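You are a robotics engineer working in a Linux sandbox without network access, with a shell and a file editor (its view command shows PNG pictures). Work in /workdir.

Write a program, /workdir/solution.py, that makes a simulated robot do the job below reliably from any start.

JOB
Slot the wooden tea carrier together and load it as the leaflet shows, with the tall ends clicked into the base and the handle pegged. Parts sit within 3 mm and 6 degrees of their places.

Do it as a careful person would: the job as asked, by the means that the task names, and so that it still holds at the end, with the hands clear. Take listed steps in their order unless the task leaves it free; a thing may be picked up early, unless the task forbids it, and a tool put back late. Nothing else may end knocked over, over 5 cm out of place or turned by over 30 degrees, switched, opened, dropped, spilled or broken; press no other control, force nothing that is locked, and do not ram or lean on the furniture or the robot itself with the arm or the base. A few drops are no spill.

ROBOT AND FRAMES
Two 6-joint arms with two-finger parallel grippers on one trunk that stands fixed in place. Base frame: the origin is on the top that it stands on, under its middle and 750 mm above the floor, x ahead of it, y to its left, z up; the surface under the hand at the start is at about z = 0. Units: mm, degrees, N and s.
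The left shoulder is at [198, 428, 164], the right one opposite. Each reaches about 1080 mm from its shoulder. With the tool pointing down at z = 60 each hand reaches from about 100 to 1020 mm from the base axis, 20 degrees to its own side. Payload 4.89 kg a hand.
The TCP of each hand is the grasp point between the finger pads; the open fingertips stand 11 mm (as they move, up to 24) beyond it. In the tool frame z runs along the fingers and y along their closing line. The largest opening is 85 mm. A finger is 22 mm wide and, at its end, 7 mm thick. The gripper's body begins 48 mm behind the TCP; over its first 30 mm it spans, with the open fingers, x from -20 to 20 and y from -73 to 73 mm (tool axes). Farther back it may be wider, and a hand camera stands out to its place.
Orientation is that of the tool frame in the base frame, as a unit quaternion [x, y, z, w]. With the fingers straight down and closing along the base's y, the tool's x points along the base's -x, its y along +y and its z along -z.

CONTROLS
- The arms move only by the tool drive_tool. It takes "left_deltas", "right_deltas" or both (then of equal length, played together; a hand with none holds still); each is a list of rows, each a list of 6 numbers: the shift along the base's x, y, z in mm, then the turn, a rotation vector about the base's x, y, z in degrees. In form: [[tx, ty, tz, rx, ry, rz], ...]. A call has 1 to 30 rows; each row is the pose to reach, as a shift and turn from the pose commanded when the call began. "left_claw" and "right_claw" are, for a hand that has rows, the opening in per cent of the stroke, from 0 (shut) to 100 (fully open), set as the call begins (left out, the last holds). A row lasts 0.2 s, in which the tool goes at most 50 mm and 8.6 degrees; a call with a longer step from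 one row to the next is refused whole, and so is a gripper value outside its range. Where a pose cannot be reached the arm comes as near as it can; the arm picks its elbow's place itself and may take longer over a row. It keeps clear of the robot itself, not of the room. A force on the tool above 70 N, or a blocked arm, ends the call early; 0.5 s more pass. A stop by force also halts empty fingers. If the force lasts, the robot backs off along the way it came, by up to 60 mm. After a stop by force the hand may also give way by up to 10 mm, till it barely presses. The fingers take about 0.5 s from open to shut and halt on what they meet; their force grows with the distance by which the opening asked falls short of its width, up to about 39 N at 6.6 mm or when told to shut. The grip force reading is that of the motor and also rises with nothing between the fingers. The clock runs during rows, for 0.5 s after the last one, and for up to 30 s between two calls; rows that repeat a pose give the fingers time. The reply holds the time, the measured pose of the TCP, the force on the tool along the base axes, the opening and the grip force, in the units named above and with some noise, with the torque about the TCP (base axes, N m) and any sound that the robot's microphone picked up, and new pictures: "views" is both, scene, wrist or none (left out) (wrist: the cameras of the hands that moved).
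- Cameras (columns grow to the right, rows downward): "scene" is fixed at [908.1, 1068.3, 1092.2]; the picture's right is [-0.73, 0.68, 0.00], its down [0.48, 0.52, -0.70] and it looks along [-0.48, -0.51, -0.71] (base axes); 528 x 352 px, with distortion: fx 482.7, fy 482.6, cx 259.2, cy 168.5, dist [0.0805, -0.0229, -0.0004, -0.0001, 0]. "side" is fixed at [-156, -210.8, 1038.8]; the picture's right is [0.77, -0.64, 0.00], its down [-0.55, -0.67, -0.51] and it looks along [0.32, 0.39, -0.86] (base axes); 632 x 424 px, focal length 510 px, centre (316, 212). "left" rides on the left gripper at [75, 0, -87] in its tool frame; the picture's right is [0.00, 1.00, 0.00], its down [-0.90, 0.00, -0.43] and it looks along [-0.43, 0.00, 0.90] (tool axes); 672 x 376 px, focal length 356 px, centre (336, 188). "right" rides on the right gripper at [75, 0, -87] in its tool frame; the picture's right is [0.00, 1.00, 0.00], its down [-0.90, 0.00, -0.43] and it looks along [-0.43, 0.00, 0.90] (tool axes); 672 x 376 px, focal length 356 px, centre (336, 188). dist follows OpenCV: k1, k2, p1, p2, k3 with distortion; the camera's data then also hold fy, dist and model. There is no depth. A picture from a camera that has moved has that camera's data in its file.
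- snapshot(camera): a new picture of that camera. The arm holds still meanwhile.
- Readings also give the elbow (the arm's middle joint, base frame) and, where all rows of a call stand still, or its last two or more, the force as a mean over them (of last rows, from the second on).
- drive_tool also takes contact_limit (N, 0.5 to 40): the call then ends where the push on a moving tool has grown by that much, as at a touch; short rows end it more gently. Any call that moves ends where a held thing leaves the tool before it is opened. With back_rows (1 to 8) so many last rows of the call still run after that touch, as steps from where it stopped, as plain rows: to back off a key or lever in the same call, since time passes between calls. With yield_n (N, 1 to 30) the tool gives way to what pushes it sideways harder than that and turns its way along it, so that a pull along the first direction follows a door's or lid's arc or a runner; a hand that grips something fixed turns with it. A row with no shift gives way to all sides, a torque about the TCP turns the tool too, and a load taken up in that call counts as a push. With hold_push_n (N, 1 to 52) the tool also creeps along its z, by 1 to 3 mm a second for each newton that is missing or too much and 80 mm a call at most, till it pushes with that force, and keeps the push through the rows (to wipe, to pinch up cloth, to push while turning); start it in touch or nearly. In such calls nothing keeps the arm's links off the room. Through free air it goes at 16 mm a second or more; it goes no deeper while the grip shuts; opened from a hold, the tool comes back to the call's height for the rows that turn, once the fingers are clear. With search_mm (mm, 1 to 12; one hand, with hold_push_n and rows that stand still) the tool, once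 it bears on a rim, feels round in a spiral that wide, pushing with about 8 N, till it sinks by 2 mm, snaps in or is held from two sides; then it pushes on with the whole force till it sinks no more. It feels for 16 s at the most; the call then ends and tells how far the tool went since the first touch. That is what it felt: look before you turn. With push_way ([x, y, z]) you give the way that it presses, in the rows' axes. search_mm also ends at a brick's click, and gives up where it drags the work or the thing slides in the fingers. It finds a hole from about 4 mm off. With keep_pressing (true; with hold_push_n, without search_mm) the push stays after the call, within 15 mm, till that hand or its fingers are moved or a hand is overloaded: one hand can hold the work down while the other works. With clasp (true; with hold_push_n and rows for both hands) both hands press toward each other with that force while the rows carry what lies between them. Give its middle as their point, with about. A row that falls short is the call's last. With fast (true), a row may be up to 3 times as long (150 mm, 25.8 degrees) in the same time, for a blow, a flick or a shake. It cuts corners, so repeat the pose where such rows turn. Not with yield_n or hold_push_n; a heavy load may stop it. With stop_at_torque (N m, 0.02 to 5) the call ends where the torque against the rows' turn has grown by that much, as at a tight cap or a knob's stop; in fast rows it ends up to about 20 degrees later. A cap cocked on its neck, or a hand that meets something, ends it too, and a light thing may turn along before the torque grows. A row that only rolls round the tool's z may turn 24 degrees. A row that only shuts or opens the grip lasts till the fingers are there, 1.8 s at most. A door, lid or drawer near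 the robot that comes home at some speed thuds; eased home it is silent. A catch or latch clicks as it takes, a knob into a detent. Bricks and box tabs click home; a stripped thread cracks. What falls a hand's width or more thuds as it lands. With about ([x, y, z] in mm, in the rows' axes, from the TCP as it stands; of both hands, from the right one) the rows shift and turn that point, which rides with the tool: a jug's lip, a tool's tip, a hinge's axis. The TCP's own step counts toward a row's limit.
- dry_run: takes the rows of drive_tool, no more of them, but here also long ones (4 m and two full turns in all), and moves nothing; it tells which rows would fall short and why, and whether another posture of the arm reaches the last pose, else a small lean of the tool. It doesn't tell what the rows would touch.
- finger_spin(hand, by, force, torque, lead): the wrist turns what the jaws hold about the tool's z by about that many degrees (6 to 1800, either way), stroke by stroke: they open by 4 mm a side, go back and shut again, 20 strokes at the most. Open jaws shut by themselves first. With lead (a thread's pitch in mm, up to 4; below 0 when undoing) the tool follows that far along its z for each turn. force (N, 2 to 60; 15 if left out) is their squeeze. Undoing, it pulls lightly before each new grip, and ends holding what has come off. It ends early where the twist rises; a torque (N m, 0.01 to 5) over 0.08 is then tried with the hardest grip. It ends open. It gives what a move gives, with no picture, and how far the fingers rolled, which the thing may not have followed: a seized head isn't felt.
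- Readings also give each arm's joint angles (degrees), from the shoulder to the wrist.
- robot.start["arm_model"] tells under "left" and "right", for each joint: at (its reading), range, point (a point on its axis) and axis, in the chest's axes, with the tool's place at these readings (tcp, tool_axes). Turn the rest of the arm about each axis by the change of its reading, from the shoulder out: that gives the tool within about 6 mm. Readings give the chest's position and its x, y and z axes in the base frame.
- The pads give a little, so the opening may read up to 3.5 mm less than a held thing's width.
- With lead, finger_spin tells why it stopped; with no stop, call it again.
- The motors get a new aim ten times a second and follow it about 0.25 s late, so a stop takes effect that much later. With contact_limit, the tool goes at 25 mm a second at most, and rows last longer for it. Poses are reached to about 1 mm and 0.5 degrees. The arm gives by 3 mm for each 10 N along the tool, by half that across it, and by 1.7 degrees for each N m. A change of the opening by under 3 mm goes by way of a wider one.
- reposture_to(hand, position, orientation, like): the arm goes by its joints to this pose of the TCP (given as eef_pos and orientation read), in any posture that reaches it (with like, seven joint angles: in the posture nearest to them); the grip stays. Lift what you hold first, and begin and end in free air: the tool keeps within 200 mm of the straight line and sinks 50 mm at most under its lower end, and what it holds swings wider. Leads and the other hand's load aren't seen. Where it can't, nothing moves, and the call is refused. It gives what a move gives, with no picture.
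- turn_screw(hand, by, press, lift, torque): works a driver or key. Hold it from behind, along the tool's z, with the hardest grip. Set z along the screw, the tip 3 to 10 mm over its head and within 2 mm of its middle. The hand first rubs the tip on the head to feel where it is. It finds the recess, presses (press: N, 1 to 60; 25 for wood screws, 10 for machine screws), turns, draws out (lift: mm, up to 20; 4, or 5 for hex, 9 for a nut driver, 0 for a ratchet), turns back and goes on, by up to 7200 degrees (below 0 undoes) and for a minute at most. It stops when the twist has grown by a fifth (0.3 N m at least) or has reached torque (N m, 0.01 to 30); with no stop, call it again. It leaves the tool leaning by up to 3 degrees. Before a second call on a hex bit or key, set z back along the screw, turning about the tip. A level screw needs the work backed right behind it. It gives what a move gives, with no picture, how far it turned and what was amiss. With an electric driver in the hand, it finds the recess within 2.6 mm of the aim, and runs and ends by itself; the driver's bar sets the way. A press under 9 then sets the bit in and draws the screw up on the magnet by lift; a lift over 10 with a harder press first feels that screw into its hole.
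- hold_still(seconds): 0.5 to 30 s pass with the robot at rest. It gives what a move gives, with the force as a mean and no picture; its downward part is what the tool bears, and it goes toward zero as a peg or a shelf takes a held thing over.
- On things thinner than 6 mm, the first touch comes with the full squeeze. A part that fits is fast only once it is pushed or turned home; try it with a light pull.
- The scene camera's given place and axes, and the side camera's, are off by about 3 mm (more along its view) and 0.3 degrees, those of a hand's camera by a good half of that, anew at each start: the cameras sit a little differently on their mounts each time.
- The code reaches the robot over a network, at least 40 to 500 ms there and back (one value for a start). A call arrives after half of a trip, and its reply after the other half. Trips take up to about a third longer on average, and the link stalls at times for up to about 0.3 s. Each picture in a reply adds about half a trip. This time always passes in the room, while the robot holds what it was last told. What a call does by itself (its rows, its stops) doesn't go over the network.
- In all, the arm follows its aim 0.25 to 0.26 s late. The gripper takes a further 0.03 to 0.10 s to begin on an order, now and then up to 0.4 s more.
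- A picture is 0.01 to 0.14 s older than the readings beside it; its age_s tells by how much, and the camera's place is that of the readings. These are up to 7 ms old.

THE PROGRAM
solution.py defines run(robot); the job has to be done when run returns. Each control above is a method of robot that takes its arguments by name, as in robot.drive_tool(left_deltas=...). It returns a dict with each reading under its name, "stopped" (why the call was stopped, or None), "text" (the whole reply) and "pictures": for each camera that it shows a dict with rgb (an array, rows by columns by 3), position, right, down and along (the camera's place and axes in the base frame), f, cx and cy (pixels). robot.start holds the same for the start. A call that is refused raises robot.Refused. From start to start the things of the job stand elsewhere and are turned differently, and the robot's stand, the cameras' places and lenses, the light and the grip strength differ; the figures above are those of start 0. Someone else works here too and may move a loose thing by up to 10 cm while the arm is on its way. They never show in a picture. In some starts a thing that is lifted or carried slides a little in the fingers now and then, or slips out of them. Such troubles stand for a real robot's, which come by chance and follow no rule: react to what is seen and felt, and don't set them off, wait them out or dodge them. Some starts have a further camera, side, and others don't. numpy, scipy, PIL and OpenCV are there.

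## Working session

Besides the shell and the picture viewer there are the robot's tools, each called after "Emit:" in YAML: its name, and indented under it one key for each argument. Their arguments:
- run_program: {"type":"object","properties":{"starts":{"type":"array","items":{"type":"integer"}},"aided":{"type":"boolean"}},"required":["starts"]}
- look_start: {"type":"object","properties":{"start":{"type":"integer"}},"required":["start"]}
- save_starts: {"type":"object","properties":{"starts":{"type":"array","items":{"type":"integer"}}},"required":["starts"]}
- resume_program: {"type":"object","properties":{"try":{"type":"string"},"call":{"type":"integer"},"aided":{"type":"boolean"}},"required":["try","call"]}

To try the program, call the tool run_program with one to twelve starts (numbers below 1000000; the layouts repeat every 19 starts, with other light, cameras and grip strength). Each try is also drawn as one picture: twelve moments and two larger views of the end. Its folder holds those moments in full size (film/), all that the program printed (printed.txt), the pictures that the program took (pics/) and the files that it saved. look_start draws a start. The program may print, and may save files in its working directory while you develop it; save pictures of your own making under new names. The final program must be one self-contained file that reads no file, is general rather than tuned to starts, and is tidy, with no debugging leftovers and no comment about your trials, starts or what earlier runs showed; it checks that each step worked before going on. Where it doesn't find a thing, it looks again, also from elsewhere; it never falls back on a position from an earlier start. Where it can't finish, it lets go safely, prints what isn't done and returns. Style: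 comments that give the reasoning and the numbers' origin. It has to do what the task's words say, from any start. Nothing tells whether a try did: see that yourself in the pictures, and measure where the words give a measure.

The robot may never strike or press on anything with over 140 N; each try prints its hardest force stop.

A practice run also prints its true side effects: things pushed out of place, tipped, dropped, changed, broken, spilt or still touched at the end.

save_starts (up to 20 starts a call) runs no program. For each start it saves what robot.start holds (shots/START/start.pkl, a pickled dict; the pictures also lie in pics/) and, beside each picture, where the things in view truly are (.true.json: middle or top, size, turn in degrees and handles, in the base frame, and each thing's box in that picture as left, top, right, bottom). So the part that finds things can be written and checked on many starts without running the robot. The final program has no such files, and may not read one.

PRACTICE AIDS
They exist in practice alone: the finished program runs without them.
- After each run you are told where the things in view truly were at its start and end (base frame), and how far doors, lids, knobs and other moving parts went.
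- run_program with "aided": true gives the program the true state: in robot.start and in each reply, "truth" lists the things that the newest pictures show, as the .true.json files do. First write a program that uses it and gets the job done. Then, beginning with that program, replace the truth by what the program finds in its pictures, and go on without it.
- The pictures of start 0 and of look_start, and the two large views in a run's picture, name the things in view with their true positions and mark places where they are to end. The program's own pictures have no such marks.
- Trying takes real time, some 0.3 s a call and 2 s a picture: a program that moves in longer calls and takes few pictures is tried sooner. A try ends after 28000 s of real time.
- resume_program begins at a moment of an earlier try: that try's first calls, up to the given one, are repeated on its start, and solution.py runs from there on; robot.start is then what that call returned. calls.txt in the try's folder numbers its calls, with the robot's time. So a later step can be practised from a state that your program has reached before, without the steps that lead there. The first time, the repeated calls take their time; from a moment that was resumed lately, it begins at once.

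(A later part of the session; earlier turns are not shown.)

```bash
cd /workdir && ls && cat src/a_geometry.py
```

```text
dev
pics
runs
shots
solution.py
src
start0
v
"""Slots the wooden tea carrier together and loads it, in the leaflet's order.

The hand cameras find the parts and fit their edge models. Each grasp and path is chosen with
a model of both arms and of what stands on the table. Joints are made by feel, because their
play (0.4 mm a side) is finer than the arms' steps, and each is checked before the next one.
Units: mm, degrees, N. A pose is a 4 x 4 matrix in the base frame unless it is named otherwise.
"""
import itertools

import cv2
import numpy as np
from scipy import ndimage
from scipy.spatial import cKDTree
from scipy.spatial.transform import Rotation

X, Y, Z = np.eye(3)


class Trouble(Exception):
    """A step did not work out; the text says what was seen or felt."""


# ---------------------------------------------------------------------------------------------
# Poses
# ---------------------------------------------------------------------------------------------

def pose(x=0.0, y=0.0, z=0.0, yaw=0.0, pitch=0.0, roll=0.0):
    T = np.eye(4)
    T[:3, :3] = Rotation.from_euler("ZYX", [yaw, pitch, roll], degrees=True).as_matrix()
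    T[:3, 3] = x, y, z
    return T


def inv(T):
    out = np.eye(4)
    out[:3, :3] = T[:3, :3].T
    out[:3, 3] = -T[:3, :3].T @ T[:3, 3]
    return out


def apply(T, points):
    return np.asarray(points, float) @ T[:3, :3].T + T[:3, 3]


def twist(step):
    """The pose for a shift and a rotation vector, six numbers."""
    T = np.eye(4)
    T[:3, :3] = Rotation.from_rotvec(step[3:], degrees=True).as_matrix()
    T[:3, 3] = step[:3]
    return T


def untwist(T):
    return np.r_[T[:3, 3], Rotation.from_matrix(T[:3, :3]).as_rotvec(degrees=True)]


def moved(T, shift):
    out = T.copy()
    out[:3, 3] += shift
    return out


def delta(start, end):
    """The shift and turn in base axes from one pose to another: a row of drive_tool."""
    turn = Rotation.from_matrix(end[:3, :3] @ start[:3, :3].T)
    return np.r_[end[:3, 3] - start[:3, 3], turn.as_rotvec(degrees=True)]


def between(start, end, share):
    step = delta(start, end) * share
    T = twist(step)
    T[:3, :3] = T[:3, :3] @ start[:3, :3]
    T[:3, 3] += start[:3, 3]
    return T


def norm(v):
    return np.linalg.norm(v, axis=-1)


def unit(v):
    return v / np.maximum(norm(v), 1e-9)[..., None]


def yaw_of(T):
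    return np.degrees(np.arctan2(T[1, 0], T[0, 0]))


def tilt_of(T):
    return np.degrees(np.arccos(np.clip(T[2, 2], -1, 1)))


def wrap(angle, period=360):
    return (angle + period / 2) % period - period / 2


def beads(start, end, spacing):
    """Evenly spaced points from start to end, both included."""
    start, end = np.array(start, float), np.array(end, float)
    return np.linspace(start, end, max(2, int(np.ceil(norm(end - start) / spacing)) + 1))


FINGERS_DOWN = pose(pitch=180)  # the tool's z down and its camera on the side of -x


def tool_at(x, y, z, yaw=0.0, lean=0.0):
    """A tool pose. A lean above 0 points the fingers away from the camera's side."""
    return pose(x, y, z, yaw, -lean) @ FINGERS_DOWN


# ---------------------------------------------------------------------------------------------
# Shapes: solids to keep clear of, balls for when they are carried, and edges to look for
# ---------------------------------------------------------------------------------------------

def lift_outline(points, axis, level):
    """Points of a flat outline in space; the outline's axes are the two other than `axis`."""
    return np.insert(np.asarray(points, float), axis, level, axis=1)


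def outward_normals(outline):
    sides = np.roll(outline, -1, 0) - outline
    area = np.sum(outline[:, 0] * sides[:, 1] - outline[:, 1] * sides[:, 0])
    return unit(np.c_[sides[:, 1], -sides[:, 0]]) * np.sign(area)


class Solid:
    """A convex outline drawn out along one axis from low to high."""

    def __init__(self, outline, axis, low, high):
        outline = np.array(outline, float)
        sides = outward_normals(outline)
        self.normals = np.vstack([lift_outline(sides, axis, 0), np.eye(3)[axis], -np.eye(3)[axis]])
        self.offsets = np.r_[np.sum(sides * outline, 1), high, -low]
        self.corners = np.vstack([lift_outline(outline, axis, level) for level in (low, high)])

    def distance(self, points):
        heights = points @ self.normals.T - self.offsets
        side, cap = heights[..., :-2].max(-1), heights[..., -2:].max(-1)
        outside = np.hypot(np.maximum(side, 0), np.maximum(cap, 0))
        return outside + np.minimum(np.maximum(side, cap), 0)

    def hides(self, eye, points, grow):
        """Whether the solid, grown all round, stands between the eye and each point."""
        room = self.offsets + grow - self.normals @ eye
        rate = (points - eye) @ self.normals.T
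        rate[np.abs(rate) < 1e-9] = 1e-9
        reach = room / rate
        enter = np.where(rate < 0, reach, 0).max(1)
        leave = np.where(rate > 0, reach, 1).min(1)
        return np.maximum(enter, 0) < np.minimum(leave, 1)


def block(x0, x1, y0, y1, z0, z1):
    return Solid([(x0, y0), (x1, y0), (x1, y1), (x0, y1)], 2, z0, z1)


def drum(radius, z0, z1):
    angles = np.radians(np.arange(0, 360, 22.5))
    return Solid(radius * np.c_[np.cos(angles), np.sin(angles)], 2, z0, z1)


def mirrored(half):
    """An outline that is symmetric about its second axis, from its right half."""
    return list(half) + [(-a, b) for a, b in reversed(half)]


def outline_edges(outline, axis, low, high, hole=False):
    """Edges of a drawn-out outline as (start, end, one face's normal, the other's)."""
    outline = np.array(outline, float)
    sides = lift_outline(outward_normals(outline), axis, 0) * (-1 if hole else 1)
    lower, upper = (lift_outline(outline, axis, level) for level in (low, high))
    cap, edges = np.eye(3)[axis], []
    for i in range(len(outline)):
        j = (i + 1) % len(outline)
        edges += [(lower[i], lower[j], sides[i], -cap), (upper[i], upper[j], sides[i], cap)]
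        if sides[i] @ sides[j] < 0.8:
            edges.append((lower[j], upper[j], sides[i], sides[j]))
    return edges


class Shape:
    """A thing's form in its own frame, whose origin is the middle of its foot.

    edges are straight; rings are (x, radius, z, +1 for an outer or -1 for an inner rim, +1 if
    the flat face looks up); walls are (radius, z, radius, z) of turned surfaces, which show
    only their contour.
    """

    def __init__(self, name, solids, balls=(), edges=(), rings=(), walls=(), pitch=4.0):
        self.name, self.solids, self.walls = name, solids, walls
        self.balls = np.array(balls, float).reshape(-1, 4)
        corners = np.vstack([solid.corners for solid in solids])
        self.low, self.high = corners.min(0), corners.max(0)
        self.middle, self.radius = (self.low + self.high) / 2, norm(self.high - self.low) / 2
        self.round = len(walls) > 0
        rows = []  # point, tangent, two normals, number of the edge
        for number, (start, end, first, second) in enumerate(edges):
            start, end = np.array(start, float), np.array(end, float)
            length = norm(end - start)
            along = (end - start) / length
            if length >= 5:  # shorter edges drown in the blur of their corners
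                spacing = pitch if length > 20 else 1.5
                rows += [np.r_[point, along, first, second, number]
                         for point in beads(start + 2 * along, end - 2 * along, spacing)]
        for number, (x, radius, z, outer, up) in enumerate(rings, len(edges)):
            for a in np.linspace(0, 2 * np.pi, int(np.clip(2.5 * radius, 20, 56)), False):
                out = np.array([np.cos(a), np.sin(a), 0])
                rows.append(np.r_[radius * out + (x, 0, z), np.cross(Z, out), outer * out, up * Z,
                                  number])
        self.samples = np.array(rows).reshape(-1, 13)

    def distance(self, points):
        return np.min([solid.distance(points) for solid in self.solids], 0)

    def edges_seen_from(self, eye):
        """Points, tangents and edge numbers of the edges that face the eye (own frame)."""
        s = self.samples
        sight = unit(eye - s[:, :3])
        s = s[np.maximum(np.sum(sight * s[:, 6:9], 1), np.sum(sight * s[:, 9:12], 1)) > 0.05]
        parts = [s[:, [0, 1, 2, 3, 4, 5, 12]]]
        away, heading = max(norm(eye[:2]), 1e-6), np.arctan2(eye[1], eye[0])
        for number, (r0, z0, r1, z1) in enumerate(self.walls):
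            # The contour lies where the wall's normal is square to the line of sight.
            slope = (r1 - r0) / (z1 - z0)
            cosine = (r0 + slope * (eye[2] - z0)) / away
            for side in (-1, 1) if abs(cosine) < 0.95 else ():
                a = heading + side * np.arccos(cosine)
                ends = [np.array([r * np.cos(a), r * np.sin(a), z]) for r, z in ((r0, z0), (r1, z1))]
                points = beads(*ends, 2.5)
                tail = np.r_[unit(ends[1] - ends[0]), -3 * number - side - 2]
                parts.append(np.c_[points, np.tile(tail, (len(points), 1))])
        s = np.vstack(parts)
        return s[:, :3], s[:, 3:6], s[:, 6]


def balls_along(path, radius, spacing):
    return [(*point, radius) for start, end in zip(path, path[1:])
            for point in beads(start, end, spacing)]


# The kit's sizes, measured on hand-camera pictures redrawn on a millimetre grid.
BASE_TOP, GROOVE_FLOOR = 18.0, 8.0
END_GROOVE, CROSS_GROOVE, RAIL_NOTCH = 114.0, 38.0, 74.0  # from the carrier's middle
WINDOW = 115.0     # the middle of a tall end's 20 x 16 window above its foot
PEG_HOLE = 130.0   # from the bar's middle
PEG_SHAFT = 24.0   # the length of a peg below its head
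RACK_FLOOR, BAR_REST = 5.0, 24.0  # where boards stand in their racks and the bar lies on its own


def notched(level, depth, places):
    """Outline points, toward -x, of 9 mm notches with 2.5 mm chamfers; depth < 0 cuts down."""
    lip = np.sign(depth) * 2.5
    return [(x + dx, level + dz) for x in sorted(places, reverse=True) for dx, dz in (
        (7, 0), (4.5, lip), (4.5, depth), (-4.5, depth), (-4.5, lip), (-7, 0))]


def board(name, outline, pieces, holes=()):
    """An 8 mm board along x. The solid pieces are convex and leave the notches filled."""
    edges = outline_edges(outline, 1, -4, 4)
    for hole in holes:
        edges += outline_edges(hole, 1, -4, 4, hole=True)
    balls = []
    for piece in pieces:
        piece = np.array(piece, float)
        inner = lift_outline(piece - 4 * np.sign(piece - piece.mean(0)), 1, 0)
        balls += balls_along([*inner, inner[0]], 4.5, 14)
    return Shape(name, [Solid(piece, 1, -4, 4) for piece in pieces], balls, edges)


def plain_board(name, half, height, top=(), bottom=()):
    outline = ([(half, 0), (half, height)] + notched(height, -21, top)
               + [(-half, height), (-half, 0)] + notched(0, 21.5, bottom)[::-1])
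    return board(name, outline, [mirrored([(half, 0), (half, height)])])


def tall_end():
    neck = [(25, 100), (22.5, 125), (19.5, 131), (13, 134)]
    outline = mirrored([(90, 0), (90, 52)] + notched(52, -21, [RAIL_NOTCH]) + [(55, 52)] + neck)
    pieces = [mirrored([(90, 0), (90, 52)]), mirrored([(55, 52), (25, 100)]), mirrored(neck)]
    return board("tall end", outline, pieces, [mirrored([(10, WINDOW - 8), (10, WINDOW + 8)])])


def grooved_base():
    def top_edges(x, half_x, half_y, hole):
        outline = [(x + a * half_x, b * half_y) for a, b in ((-1, -1), (1, -1), (1, 1), (-1, 1))]
        edges = outline_edges(outline, 2, 0, BASE_TOP, hole)
        return [edge for edge in edges if min(edge[0][2], edge[1][2]) > 0]

    edges = top_edges(0, 134, 98, False)
    for x in (-END_GROOVE, -CROSS_GROOVE, CROSS_GROOVE, END_GROOVE):
        edges += top_edges(x, 4.5, 90.6, True)
    rim = [(x, y, 10) for x, y in ((-125, -89), (125, -89), (125, 89), (-125, 89), (-125, -89))]
    return Shape("base", [block(-134, 134, -98, 98, 0, BASE_TOP)], balls_along(rim, 9.5, 12), edges)


def handle_bar():
    outline = mirrored([(146, -9), (149, -6), (149, 6), (146, 9)])
    edges = outline_edges(outline, 2, 0, 14)
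    edges = [edge for edge in edges if max(abs(edge[0][0]), abs(edge[1][0])) < 149]
    for end in (-1, 1):  # the tips are chamfered by 3 mm all round
        edges += [((149 * end, -6, z), (149 * end, 6, z), end * X, up * Z)
                  for z, up in ((11, 1), (3, -1))]
        edges += [((149 * end, 6 * side, 3), (149 * end, 6 * side, 11), end * X, side * Y)
                  for side in (-1, 1)]
    return Shape("handle bar", [block(-146, 146, -9, 9, 0, 14)],
                 balls_along([(-141, 0, 7), (141, 0, 7)], 9, 12), edges,
                 rings=[(x, 4.4, 14, -1, 1) for x in (-PEG_HOLE, PEG_HOLE)])


def rack(name, half_x, half_y, height):
    outline = mirrored([(half_x, -half_y), (half_x, half_y)])
    edges = [edge for edge in outline_edges(outline, 2, 0, height) if edge[3][2] > 0]
    return Shape(name, [block(-half_x, half_x, -half_y, half_y, 0, height)], edges=edges)


def leaflet():
    """420 x 300 mm, leaning back at 60 degrees over a foot 200 deep; origin under its lower edge."""
    corners = [(0, -210, 2), (0, 210, 2), (150, 210, 262), (150, -210, 262)]
    face = np.array([-0.866, 0, 0.5])
    edges = [(corners[i - 1], corners[i], face, face) for i in range(4)]
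    return Shape("leaflet", [Solid([(0, 0), (200, 0), (152, 262), (149, 262)], 1, -210, 210)],
                 edges=edges, pitch=8)


def turned(name, steps, rings, walls):
    """A round thing; steps are (radius, z0, z1) of the drums that make it up."""
    balls = []
    for radius, z0, z1 in steps:
        small = min(radius, 6.0, (z1 - z0) / 2)
        count = 1 if small == radius else int(np.ceil(radius / 2))
        for a in np.linspace(0, 2 * np.pi, count, False):
            foot = (radius - small) * np.array([np.cos(a), np.sin(a), 0])
            balls += balls_along([foot + (z0 + small) * Z, foot + (z1 - small) * Z], small, 16)
    return Shape(name, [drum(*step) for step in steps], balls,
                 rings=[(0, *ring) for ring in rings], walls=walls)


BASE, TALL_END, BAR, LEAFLET = grooved_base(), tall_end(), handle_bar(), leaflet()
CROSS = plain_board("cross board", 90, 52, top=(-RAIL_NOTCH, 0, RAIL_NOTCH))
CENTRE = plain_board("centre board", 108, 42, bottom=(-CROSS_GROOVE, CROSS_GROOVE))
RAIL = plain_board("side rail", 128, 42,
                   bottom=(-END_GROOVE, -CROSS_GROOVE, CROSS_GROOVE, END_GROOVE))
END_RACK, RAIL_RACK = rack("end rack", 97, 76, 18), rack("rail rack", 135, 56, 18)
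BAR_RACK = rack("bar rack", 110, 36, BAR_REST)
PEG = turned("peg", [(4, 0, PEG_SHAFT), (7.5, PEG_SHAFT, 50)],
             [(7.2, 49.5, 1, 1), (7.4, PEG_SHAFT, 1, -1)], [(7.5, 26, 7.5, 47), (4, 4, 4, 22)])
CUP = turned("cup", [(22, 0, 20), (25.5, 20, 40), (27.5, 40, 68)],
             [(27.5, 68, 1, 1), (24.3, 68, -1, 1)], [(22.5, 4, 27.3, 40), (27.5, 44, 27.5, 65)])
POT = turned("sugar pot", [(27, 0, 58)],
             [(27, 58, 1, 1), (23.5, 58, -1, 1), (26.5, 1.5, 1, -1)], [(27, 5, 27, 55)])
CREAMER = turned("creamer", [(26.5, 0, 45), (21.5, 45, 74)],
                 [(21.5, 74, 1, 1)], [(25.5, 8, 26.5, 28)])
LID = turned("lid", [(27, 0, 10), (7.5, 10, 27)],
             [(27, 8, 1, 1), (7.3, 26, 1, 1)], [(7.5, 15, 7.5, 24)])

# The camera mast between the arms: foot, bracket and pole.
MAST = Shape("mast", [drum(56, 0, 75), block(-120, 80, -34, 34, 70, 112),
                      Solid([(-21, 100), (15, 100), (-210, 1050), (-246, 1050)], 1, -18, 18)])


class Thing:
    """Something on the table, in a hand or in the carrier, and where it is believed to be."""

    def __init__(self, shape, at):
        self.shape, self.pose = shape, at
        self.name = shape.name

    @property
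    def middle(self):
        return apply(self.pose, self.shape.middle)
```

```bash
cd /workdir && cat src/b_arms.py && cat dev/base.py dev/util.py dev/show.py
```

```text
# ---------------------------------------------------------------------------------------------
# The arms: kinematics and room
# ---------------------------------------------------------------------------------------------

OPEN = 85.0  # the full stroke


def fingertip(gap):
    """How far the tips stand beyond the TCP: the pads swing on 57 mm links, from 24 to 11."""
    return 24 - 54.6 * (1 - np.sqrt(1 - ((gap / 2 - 5.2) / 57.15) ** 2))


def linkage(gap):
    """(y, z) in the tool frame of one finger's root, outer pivot and knuckle."""
    tip = fingertip(gap)
    knuckle = np.interp(gap, (0, 30, OPEN), (56, 61, 65)), -np.interp(gap, (0, 30, OPEN), (63, 72, 86))
    return (gap / 2 + 8, tip - 42), (gap / 2 + 26, tip - 50), knuckle


def hand_balls(gap):
    """The gripper with its camera as balls in the tool frame, from its silhouettes."""
    tip, (root, pivot, knuckle) = fingertip(gap), linkage(gap)
    balls = [(0, y, z, 20) for y, z in ((-7, -68), (7, -68), (-22, -80), (22, -80))]
    balls += [(25 * np.cos(a), 25 * np.sin(a), -111, 15) for a in np.arange(8) * np.pi / 4]
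    balls += [(0, 0, -135, 40), (81, 0, -97, 20), (60, 0, -108, 10), (46, 0, -115, 10),
              (-39, 0, -95, 19), (-39, 0, -108, 19)]
    for side in (-1, 1):
        for x in (-7.5, 0, 7.5):
            y = side * (gap / 2 + 3.6)
            balls += balls_along([(x, y, tip - 3.6), (x, y, tip - 33)], 3.6, 8)
        for x in (-1, 1):
            y = side * (gap / 2 + 9)
            balls += balls_along([(4 * x, y, tip - 11), (4 * x, y, tip - 34)], 4.7, 8)
            path = [(8.5 * x, side * y, z) for y, z in ((18, -66), root, pivot, knuckle)]
            balls += balls_along(path, 8.5, 14)
    return np.array(balls, float)


def hand_shape(gap):
    """The gripper as solids in the tool frame, for what it hides."""
    tip, (root, pivot, knuckle) = fingertip(gap), linkage(gap)
    solids = [block(-20, 20, -28, 28, -100, -48), drum(38, -200, -97)]
    for side in (-1, 1):
        def piece(points, half):
            points = np.array(points, np.float32) * np.float32([side, 1])
            return Solid(cv2.convexHull(points)[:, 0], 0, -half, half)

        inner = gap / 2
        solids += [piece([(inner, tip), (inner + 7, tip), (inner, tip - 38), (inner + 7, tip - 38)], 11),
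                   piece([(inner + y, tip - z) for y in (7, 14) for z in (5, 45)], 8),
                   piece([np.add(point, (y, z)) for point in ((18, -66), root, pivot, knuckle)
                          for y in (-7, 7) for z in (-7, 7)], 18)]
    return Shape("hand", solids)


class Arm:
    """One arm: its joints, its gripper and what that holds."""

    def __init__(self, name, model, chest):
        self.name, self.side = name, 1 if name == "right" else -1
        points = np.array(model["point"]) + chest
        self.hub = np.round(points[0])  # on the first axis, level with the shoulder
        across = unit(points[1] - points[0])
        self.offsets = (points[[1, 3, 5]] - points[0]) @ across  # upper arm, forearm, wrist
        self.upper = np.sqrt(norm(points[3] - points[1]) ** 2 - np.diff(self.offsets)[0] ** 2)
        self.fore = norm(points[4] - points[3])
        tcp, fingers = np.array(model["tcp"]) + chest, np.array(model["tool_axes"][2])
        self.tool_length = (tcp - points[5]) @ fingers
        self.wrist = norm(tcp - self.tool_length * fingers - points[5])
        # Limits with 4 degrees to spare, and away from the stretched elbow and the straight
        # wrist, where small tool moves need large joint moves.
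        self.limits = np.delete(np.array(model["range"]), 2, 0) + (4, -4)
        self.limits[2, 0], self.limits[4] = 18, (25, 155)
        self.q, self.tool, self.gap = np.zeros(6), np.eye(4), OPEN
        self.held, self.grip = None, None  # a thing, and its pose in the tool frame
        self.eye = np.eye(4)               # the true camera in the frame of the reported one

    def frames(self, q):
        """The joints' places, the shoulder's side and the tool's poses for rows of angles."""
        a = np.radians(np.atleast_2d(q)).T[:, :, None]
        ahead = np.cos(a[0]) * X + self.side * np.sin(a[0]) * Y
        across = self.side * np.cross(Z, ahead)

        def toward(angle):
            return np.sin(angle) * ahead + np.cos(angle) * Z

        elbow = self.hub + self.upper * toward(a[1])
        wrist1 = elbow + self.fore * toward(a[1] + a[2])
        link = toward(a[1] + a[2] - a[3] + np.pi / 2)
        wrist2 = wrist1 + self.offsets[2] * across
        wrist3 = wrist2 + self.wrist * link
        z = np.sin(a[4]) * toward(a[1] + a[2] - a[3] + np.pi) + np.cos(a[4]) * across
        x = -np.cos(a[5]) * link - self.side * np.sin(a[5]) * np.cross(z, link)
        tools = np.tile(np.eye(4), (len(x), 1, 1))
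        tools[:, :3] = np.stack([x, np.cross(z, x), z, wrist3 + self.tool_length * z], 2)
        return (elbow, wrist1, wrist2, wrist3, link, ahead, across), tools

    def tools(self, q):
        return self.frames(q)[1]

    def solve(self, tools):
        """Joint angles in the elbow-up posture for tool poses; NaN where there are none."""
        tools = np.asarray(tools).reshape(-1, 4, 4)
        x, z = tools[:, :3, 0], tools[:, :3, 2]
        w = tools[:, :3, 3] - self.tool_length * z - self.hub
        with np.errstate(invalid="ignore", divide="ignore"):
            share = self.offsets[2] / norm(w[:, :2])
            share[share > 0.85] = np.nan  # the first joint would have to race here
            heading = np.arctan2(w[:, 1], w[:, 0]) - self.side * np.arcsin(share)
            ahead = np.c_[np.cos(heading), np.sin(heading), 0 * heading]
            bend = np.arccos(np.sum(z * self.side * np.cross(Z, ahead), 1))
            pitch = np.arctan2(-np.sum(z * ahead, 1), -z[:, 2])
            link = np.cos(pitch)[:, None] * ahead - np.sin(pitch)[:, None] * Z
            w = w - self.wrist * link
            out, up = np.sum(w * ahead, 1), w[:, 2]
            elbow = np.arccos((out ** 2 + up ** 2 - self.upper ** 2 - self.fore ** 2)
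                              / (2 * self.upper * self.fore))
            shoulder = np.arctan2(out, up) - np.arctan2(self.fore * np.sin(elbow),
                                                        self.upper + self.fore * np.cos(elbow))
            roll = np.arctan2(-self.side * np.sum(x * np.cross(z, link), 1), -np.sum(x * link, 1))
            q = np.degrees(np.c_[self.side * heading, shoulder, elbow, shoulder + elbow - pitch,
                                 bend, roll])
            q[:, 0] = wrap(q[:, 0])
            q[~np.all((q > self.limits[:, 0]) & (q < self.limits[:, 1]), 1)] = np.nan
        return q

    def link_balls(self, q):
        """Balls of the column, upper arm, forearm and wrist for rows of angles, and the tools.

        The radii are those of the housings and tubes as the scene camera shows them.
        """
        (elbow, wrist1, wrist2, wrist3, link, ahead, across), tools = self.frames(q)
        hub, z = self.hub + 0 * elbow, tools[:, :3, 2]
        outer, inner = self.offsets[0] * across, self.offsets[1] * across

        def row(start, end, radius, count):
            centres = np.linspace(start, end, count, axis=1)
            return np.concatenate([centres, np.full((len(centres), count, 1), radius)], 2)

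        cap = [row(hub + outer + 46 * across + 38 * (np.cos(a) * ahead + np.sin(a) * Z),
                   hub, 22, 1) for a in np.arange(8) * np.pi / 4]
        groups = ([row(hub * (1, 1, 0), hub * (1, 1, 0), 77, 1),
                   row(hub * (1, 1, 0.3), hub + 10 * Z, 64, 5)],
                  [row(hub + 0.5 * outer, hub + outer, 62, 3), *cap,
                   row(hub + outer, elbow + outer, 50, 13),
                   row(elbow + 1.1 * outer, elbow + inner, 63, 5)],
                  [row(elbow + inner, wrist1 + inner, 42, 13),
                   row(elbow + inner, 0.8 * elbow + 0.2 * wrist1 + inner, 56, 3)],
                  [row(wrist1 - 20 * across, wrist2, 44, 6), row(wrist2 - 22 * link, wrist3, 44, 5),
                   row(wrist3 - 22 * z, wrist3 + 80 * z, 43, 5)])
        return [np.concatenate(group, 1) for group in groups], tools

    def carried_balls(self, tools, gap, load=None):
        """Balls of the gripper and of its load, (shape, pose in the tool frame), at tool poses."""
        def place(balls):
            centres = balls[:, :3] @ tools[:, :3, :3].transpose(0, 2, 1) + tools[:, None, :3, 3]
            return np.concatenate([centres, np.tile(balls[:, 3:], (len(tools), 1, 1))], 2)

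        held = np.zeros((0, 4))
        if load:
            held = np.c_[apply(load[1], load[0].balls[:, :3]), load[0].balls[:, 3]]
        return place(hand_balls(gap)), place(held)

    @property
    def load(self):
        return (self.held.shape, self.grip) if self.held else None

    def all_balls(self, q):
        links, tools = self.link_balls(q)
        return np.concatenate([*links, *self.carried_balls(tools, self.gap, self.load)], 1)[0]


def gaps_between(first, second):
    """The least gap, for each configuration, between two sets of balls."""
    if not first.shape[-2] or not second.shape[-2]:
        return np.full(len(first), np.inf)
    a, b = first[..., :3], second[..., :3]
    squares = (np.sum(a * a, -1)[..., None] + np.sum(b * b, -1)[..., None, :]
               - 2 * a @ np.swapaxes(b, -1, -2))
    gaps = np.sqrt(np.maximum(squares, 0)) - first[..., 3:] - second[..., None, :, 3]
    return gaps.min((-1, -2))


def gaps_to(things, balls, enough=60.0):
    """The least gap, for each configuration, from balls to things; exact up to `enough`."""
    gaps = np.full(balls.shape[:2], enough)
    for thing in things:
        near = norm(balls[..., :3] - thing.middle) - balls[..., 3] < thing.shape.radius + enough
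        if near.any():
            found = thing.shape.distance(apply(inv(thing.pose), balls[near][:, :3]))
            gaps[near] = np.minimum(gaps[near], found - balls[near][:, 3])
    return gaps.min(1, initial=enough)
import numpy as np, pickle, time, json
from scipy.spatial.transform import Rotation as Rot
import cv2
np.set_printoptions(precision=2, suppress=True, linewidth=160)
DOWN = np.diag([-1.0, 1.0, -1.0])
CAM_P = np.array([75.0, 0, -87.0])
def Rz(a): return Rot.from_euler('z', a, degrees=True).as_matrix()
def Ry(a): return Rot.from_euler('y', a, degrees=True).as_matrix()
def Rx(a): return Rot.from_euler('x', a, degrees=True).as_matrix()
def tool(yaw=0, pitch=0):
    "pitch>0: fingers lean forward (away from camera side)"
    return Rz(yaw) @ Ry(-pitch) @ DOWN
class Bot:
    def __init__(s, robot):
        s.r = robot; s.last = robot.start; s.n = 0
        s.cmd = {h: s.pose(h) for h in ('left', 'right')}
    def pose(s, h):
        return np.array(s.last[h + '_eef_pos'], float), Rot.from_quat(s.last[h + '_orientation']).as_matrix()
    def rows(s, h, p, R, step=45, ang=8):
        p0, R0 = s.cmd[h]
        d = np.array(p, float) - p0; rv = Rot.from_matrix(R @ R0.T).as_rotvec(degrees=True)
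        n = int(max(1, np.ceil(np.linalg.norm(d) / step), np.ceil(np.linalg.norm(rv) / ang)))
        return [list(map(float, np.r_[d, rv] * (i + 1) / n)) for i in range(n)]
    def go(s, h, p, R=None, claw=None, step=45, ang=8, hold=0, **kw):
        if R is None: R = s.cmd[h][1]
        rows = s.rows(h, p, R, step, ang)
        if len(rows) + hold > 30:
            p0, R0 = s.cmd[h]; m = rows[len(rows) // 2 - 1]
            s.go(h, p0 + m[:3], Rot.from_rotvec(m[3:], degrees=True).as_matrix() @ R0, claw, step, ang, **kw)
            if s.last['stopped']: return s.last
            return s.go(h, p, R, claw, step, ang, hold, **kw)
        rows += [rows[-1]] * hold
        a = {h + '_deltas': rows}
        if claw is not None: a[h + '_claw'] = claw
        s.last = s.r.drive_tool(**a, **kw)
        s.cmd[h] = (np.array(p, float), R)
        pm, Rm = s.pose(h)
        e = pm - p; ea = Rot.from_matrix(Rm @ R.T).as_rotvec(degrees=True)
        print(f'go {h} {np.array(p)} err {e} {ea} F {s.last[h+"_force"]} T {s.last[h+"_wrist_torque"]} gap {s.last[h+"_finger_gap"]} gf {s.last[h+"_grip_force"]} stop {s.last["stopped"]}')
        if s.last['stopped'] or np.linalg.norm(e) > 8: s.cmd[h] = (pm, Rm); print(s.last['text'])
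        return s.last
    def snap(s, cam, name=None):
        r = s.r.snapshot(camera=cam)
        pic = r['pictures'][cam]
        s.n += 1
        pickle.dump(dict(pic=pic, truth=r.get('truth'), read={k: v for k, v in s.last.items() if k not in ('pictures',)}), open(f'{name or "p%03d" % s.n}.pkl', 'wb'))
        return pic
    def view(s, h, target, dist, yaw=0, down=90, name=None):
        "camera at dist from target; down: angle of the view below the horizon"
        R = tool(yaw, 90 - down - 25.5)
        along = R @ np.array([-0.4305, 0, 0.9026])
        p = np.array(target, float) - dist * along - R @ CAM_P
        s.go(h, p, R, hold=1)
        return s.snap(h, name)
import numpy as np, pickle, cv2
from scipy.spatial.transform import Rotation as Rot
np.set_printoptions(precision=2, suppress=True, linewidth=160)
def load(f): return pickle.load(open(f,'rb'))
def proj(pic,P):
    d=np.asarray(P,float)-pic['position']
    z=d@pic['along']
    return np.stack([pic['cx']+pic['f']*(d@pic['right'])/z, pic['cy']+pic['f']*(d@pic['down'])/z],-1)
def rect(pic,o,u,v,ur,vr,s=6,grid=10,gain=1.0,off=-0.5):
    "plane o+a*u+b*v; a to the right, b up"
    a=np.arange(ur[0],ur[1],1/s)+0.5/s; b=np.arange(vr[1],vr[0],-1/s)-0.5/s
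    P=np.asarray(o,float)+a[None,:,None]*np.asarray(u,float)+b[:,None,None]*np.asarray(v,float)
    uv=(proj(pic,P)+off).astype(np.float32)
    im=cv2.remap(np.ascontiguousarray(pic['rgb'][:,:,::-1]),uv[...,0],uv[...,1],cv2.INTER_CUBIC)
    im=(255*(im/255.)**(1/gain)).astype(np.uint8)
    ov=im.copy()
    if grid:
        for x in range(int(np.ceil(ur[0]/grid))*grid,int(ur[1]),grid):
            X=int((x-ur[0])*s); cv2.line(ov,(X,0),(X,im.shape[0]),(255,255,0),1)
        for y in range(int(np.ceil(vr[0]/grid))*grid,int(vr[1]),grid):
            Y=int((vr[1]-y)*s); cv2.line(ov,(0,Y),(im.shape[1],Y),(255,255,0),1)
        im=cv2.addWeighted(im,0.7,ov,0.3,0)
        for x in range(int(np.ceil(ur[0]/grid))*grid,int(ur[1]),grid):
            cv2.putText(im,str(x),(int((x-ur[0])*s)+1,11),0,0.38,(0,255,255),1)
        for y in range(int(np.ceil(vr[0]/grid))*grid,int(vr[1]),grid):
            cv2.putText(im,str(y),(1,int((vr[1]-y)*s)-2),0,0.38,(0,255,255),1)
    return im
def pose(read,h): return np.array(read[h+'_eef_pos']),Rot.from_quat(read[h+'_orientation']).as_matrix()
def stack(ims,name,horiz=False):
    if horiz:
        H=max(i.shape[0] for i in ims); o=np.hstack([np.pad(i,((0,H-i.shape[0]),(0,4),(0,0))) for i in ims])
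    else:
        W=max(i.shape[1] for i in ims); o=np.vstack([np.pad(i,((0,4),(0,W-i.shape[1]),(0,0))) for i in ims])
    if name: cv2.imwrite('/workdir/v/'+name+'.png',o)
    return o
import sys, pickle, cv2, numpy as np
# usage: show.py out scale cols rot files...
out, sc, cols, rot = sys.argv[1], float(sys.argv[2]), int(sys.argv[3]), int(sys.argv[4])
ims=[]
for f in sys.argv[5:]:
    if f.endswith('.pkl'):
        d=pickle.load(open(f,'rb')); im=(d['pic'] if 'pic' in d else d)['rgb'][:,:,::-1]
    else: im=cv2.imread(f)
    if rot: im=im[::-1,::-1]
    im=cv2.resize(np.ascontiguousarray(im),None,fx=sc,fy=sc,interpolation=cv2.INTER_CUBIC if sc>1 else cv2.INTER_AREA)
    cv2.putText(im,f.split('/')[-1],(3,12),0,0.45,(0,255,255),1)
    ims.append(im)
H=max(i.shape[0] for i in ims); W=max(i.shape[1] for i in ims)
rows=-(-len(ims)//cols)
o=np.zeros((H*rows,W*cols,3),np.uint8)
for k,i in enumerate(ims): o[H*(k//cols):H*(k//cols)+i.shape[0],W*(k%cols):W*(k%cols)+i.shape[1]]=i
cv2.imwrite('/workdir/v/'+out+'.png',o)
```

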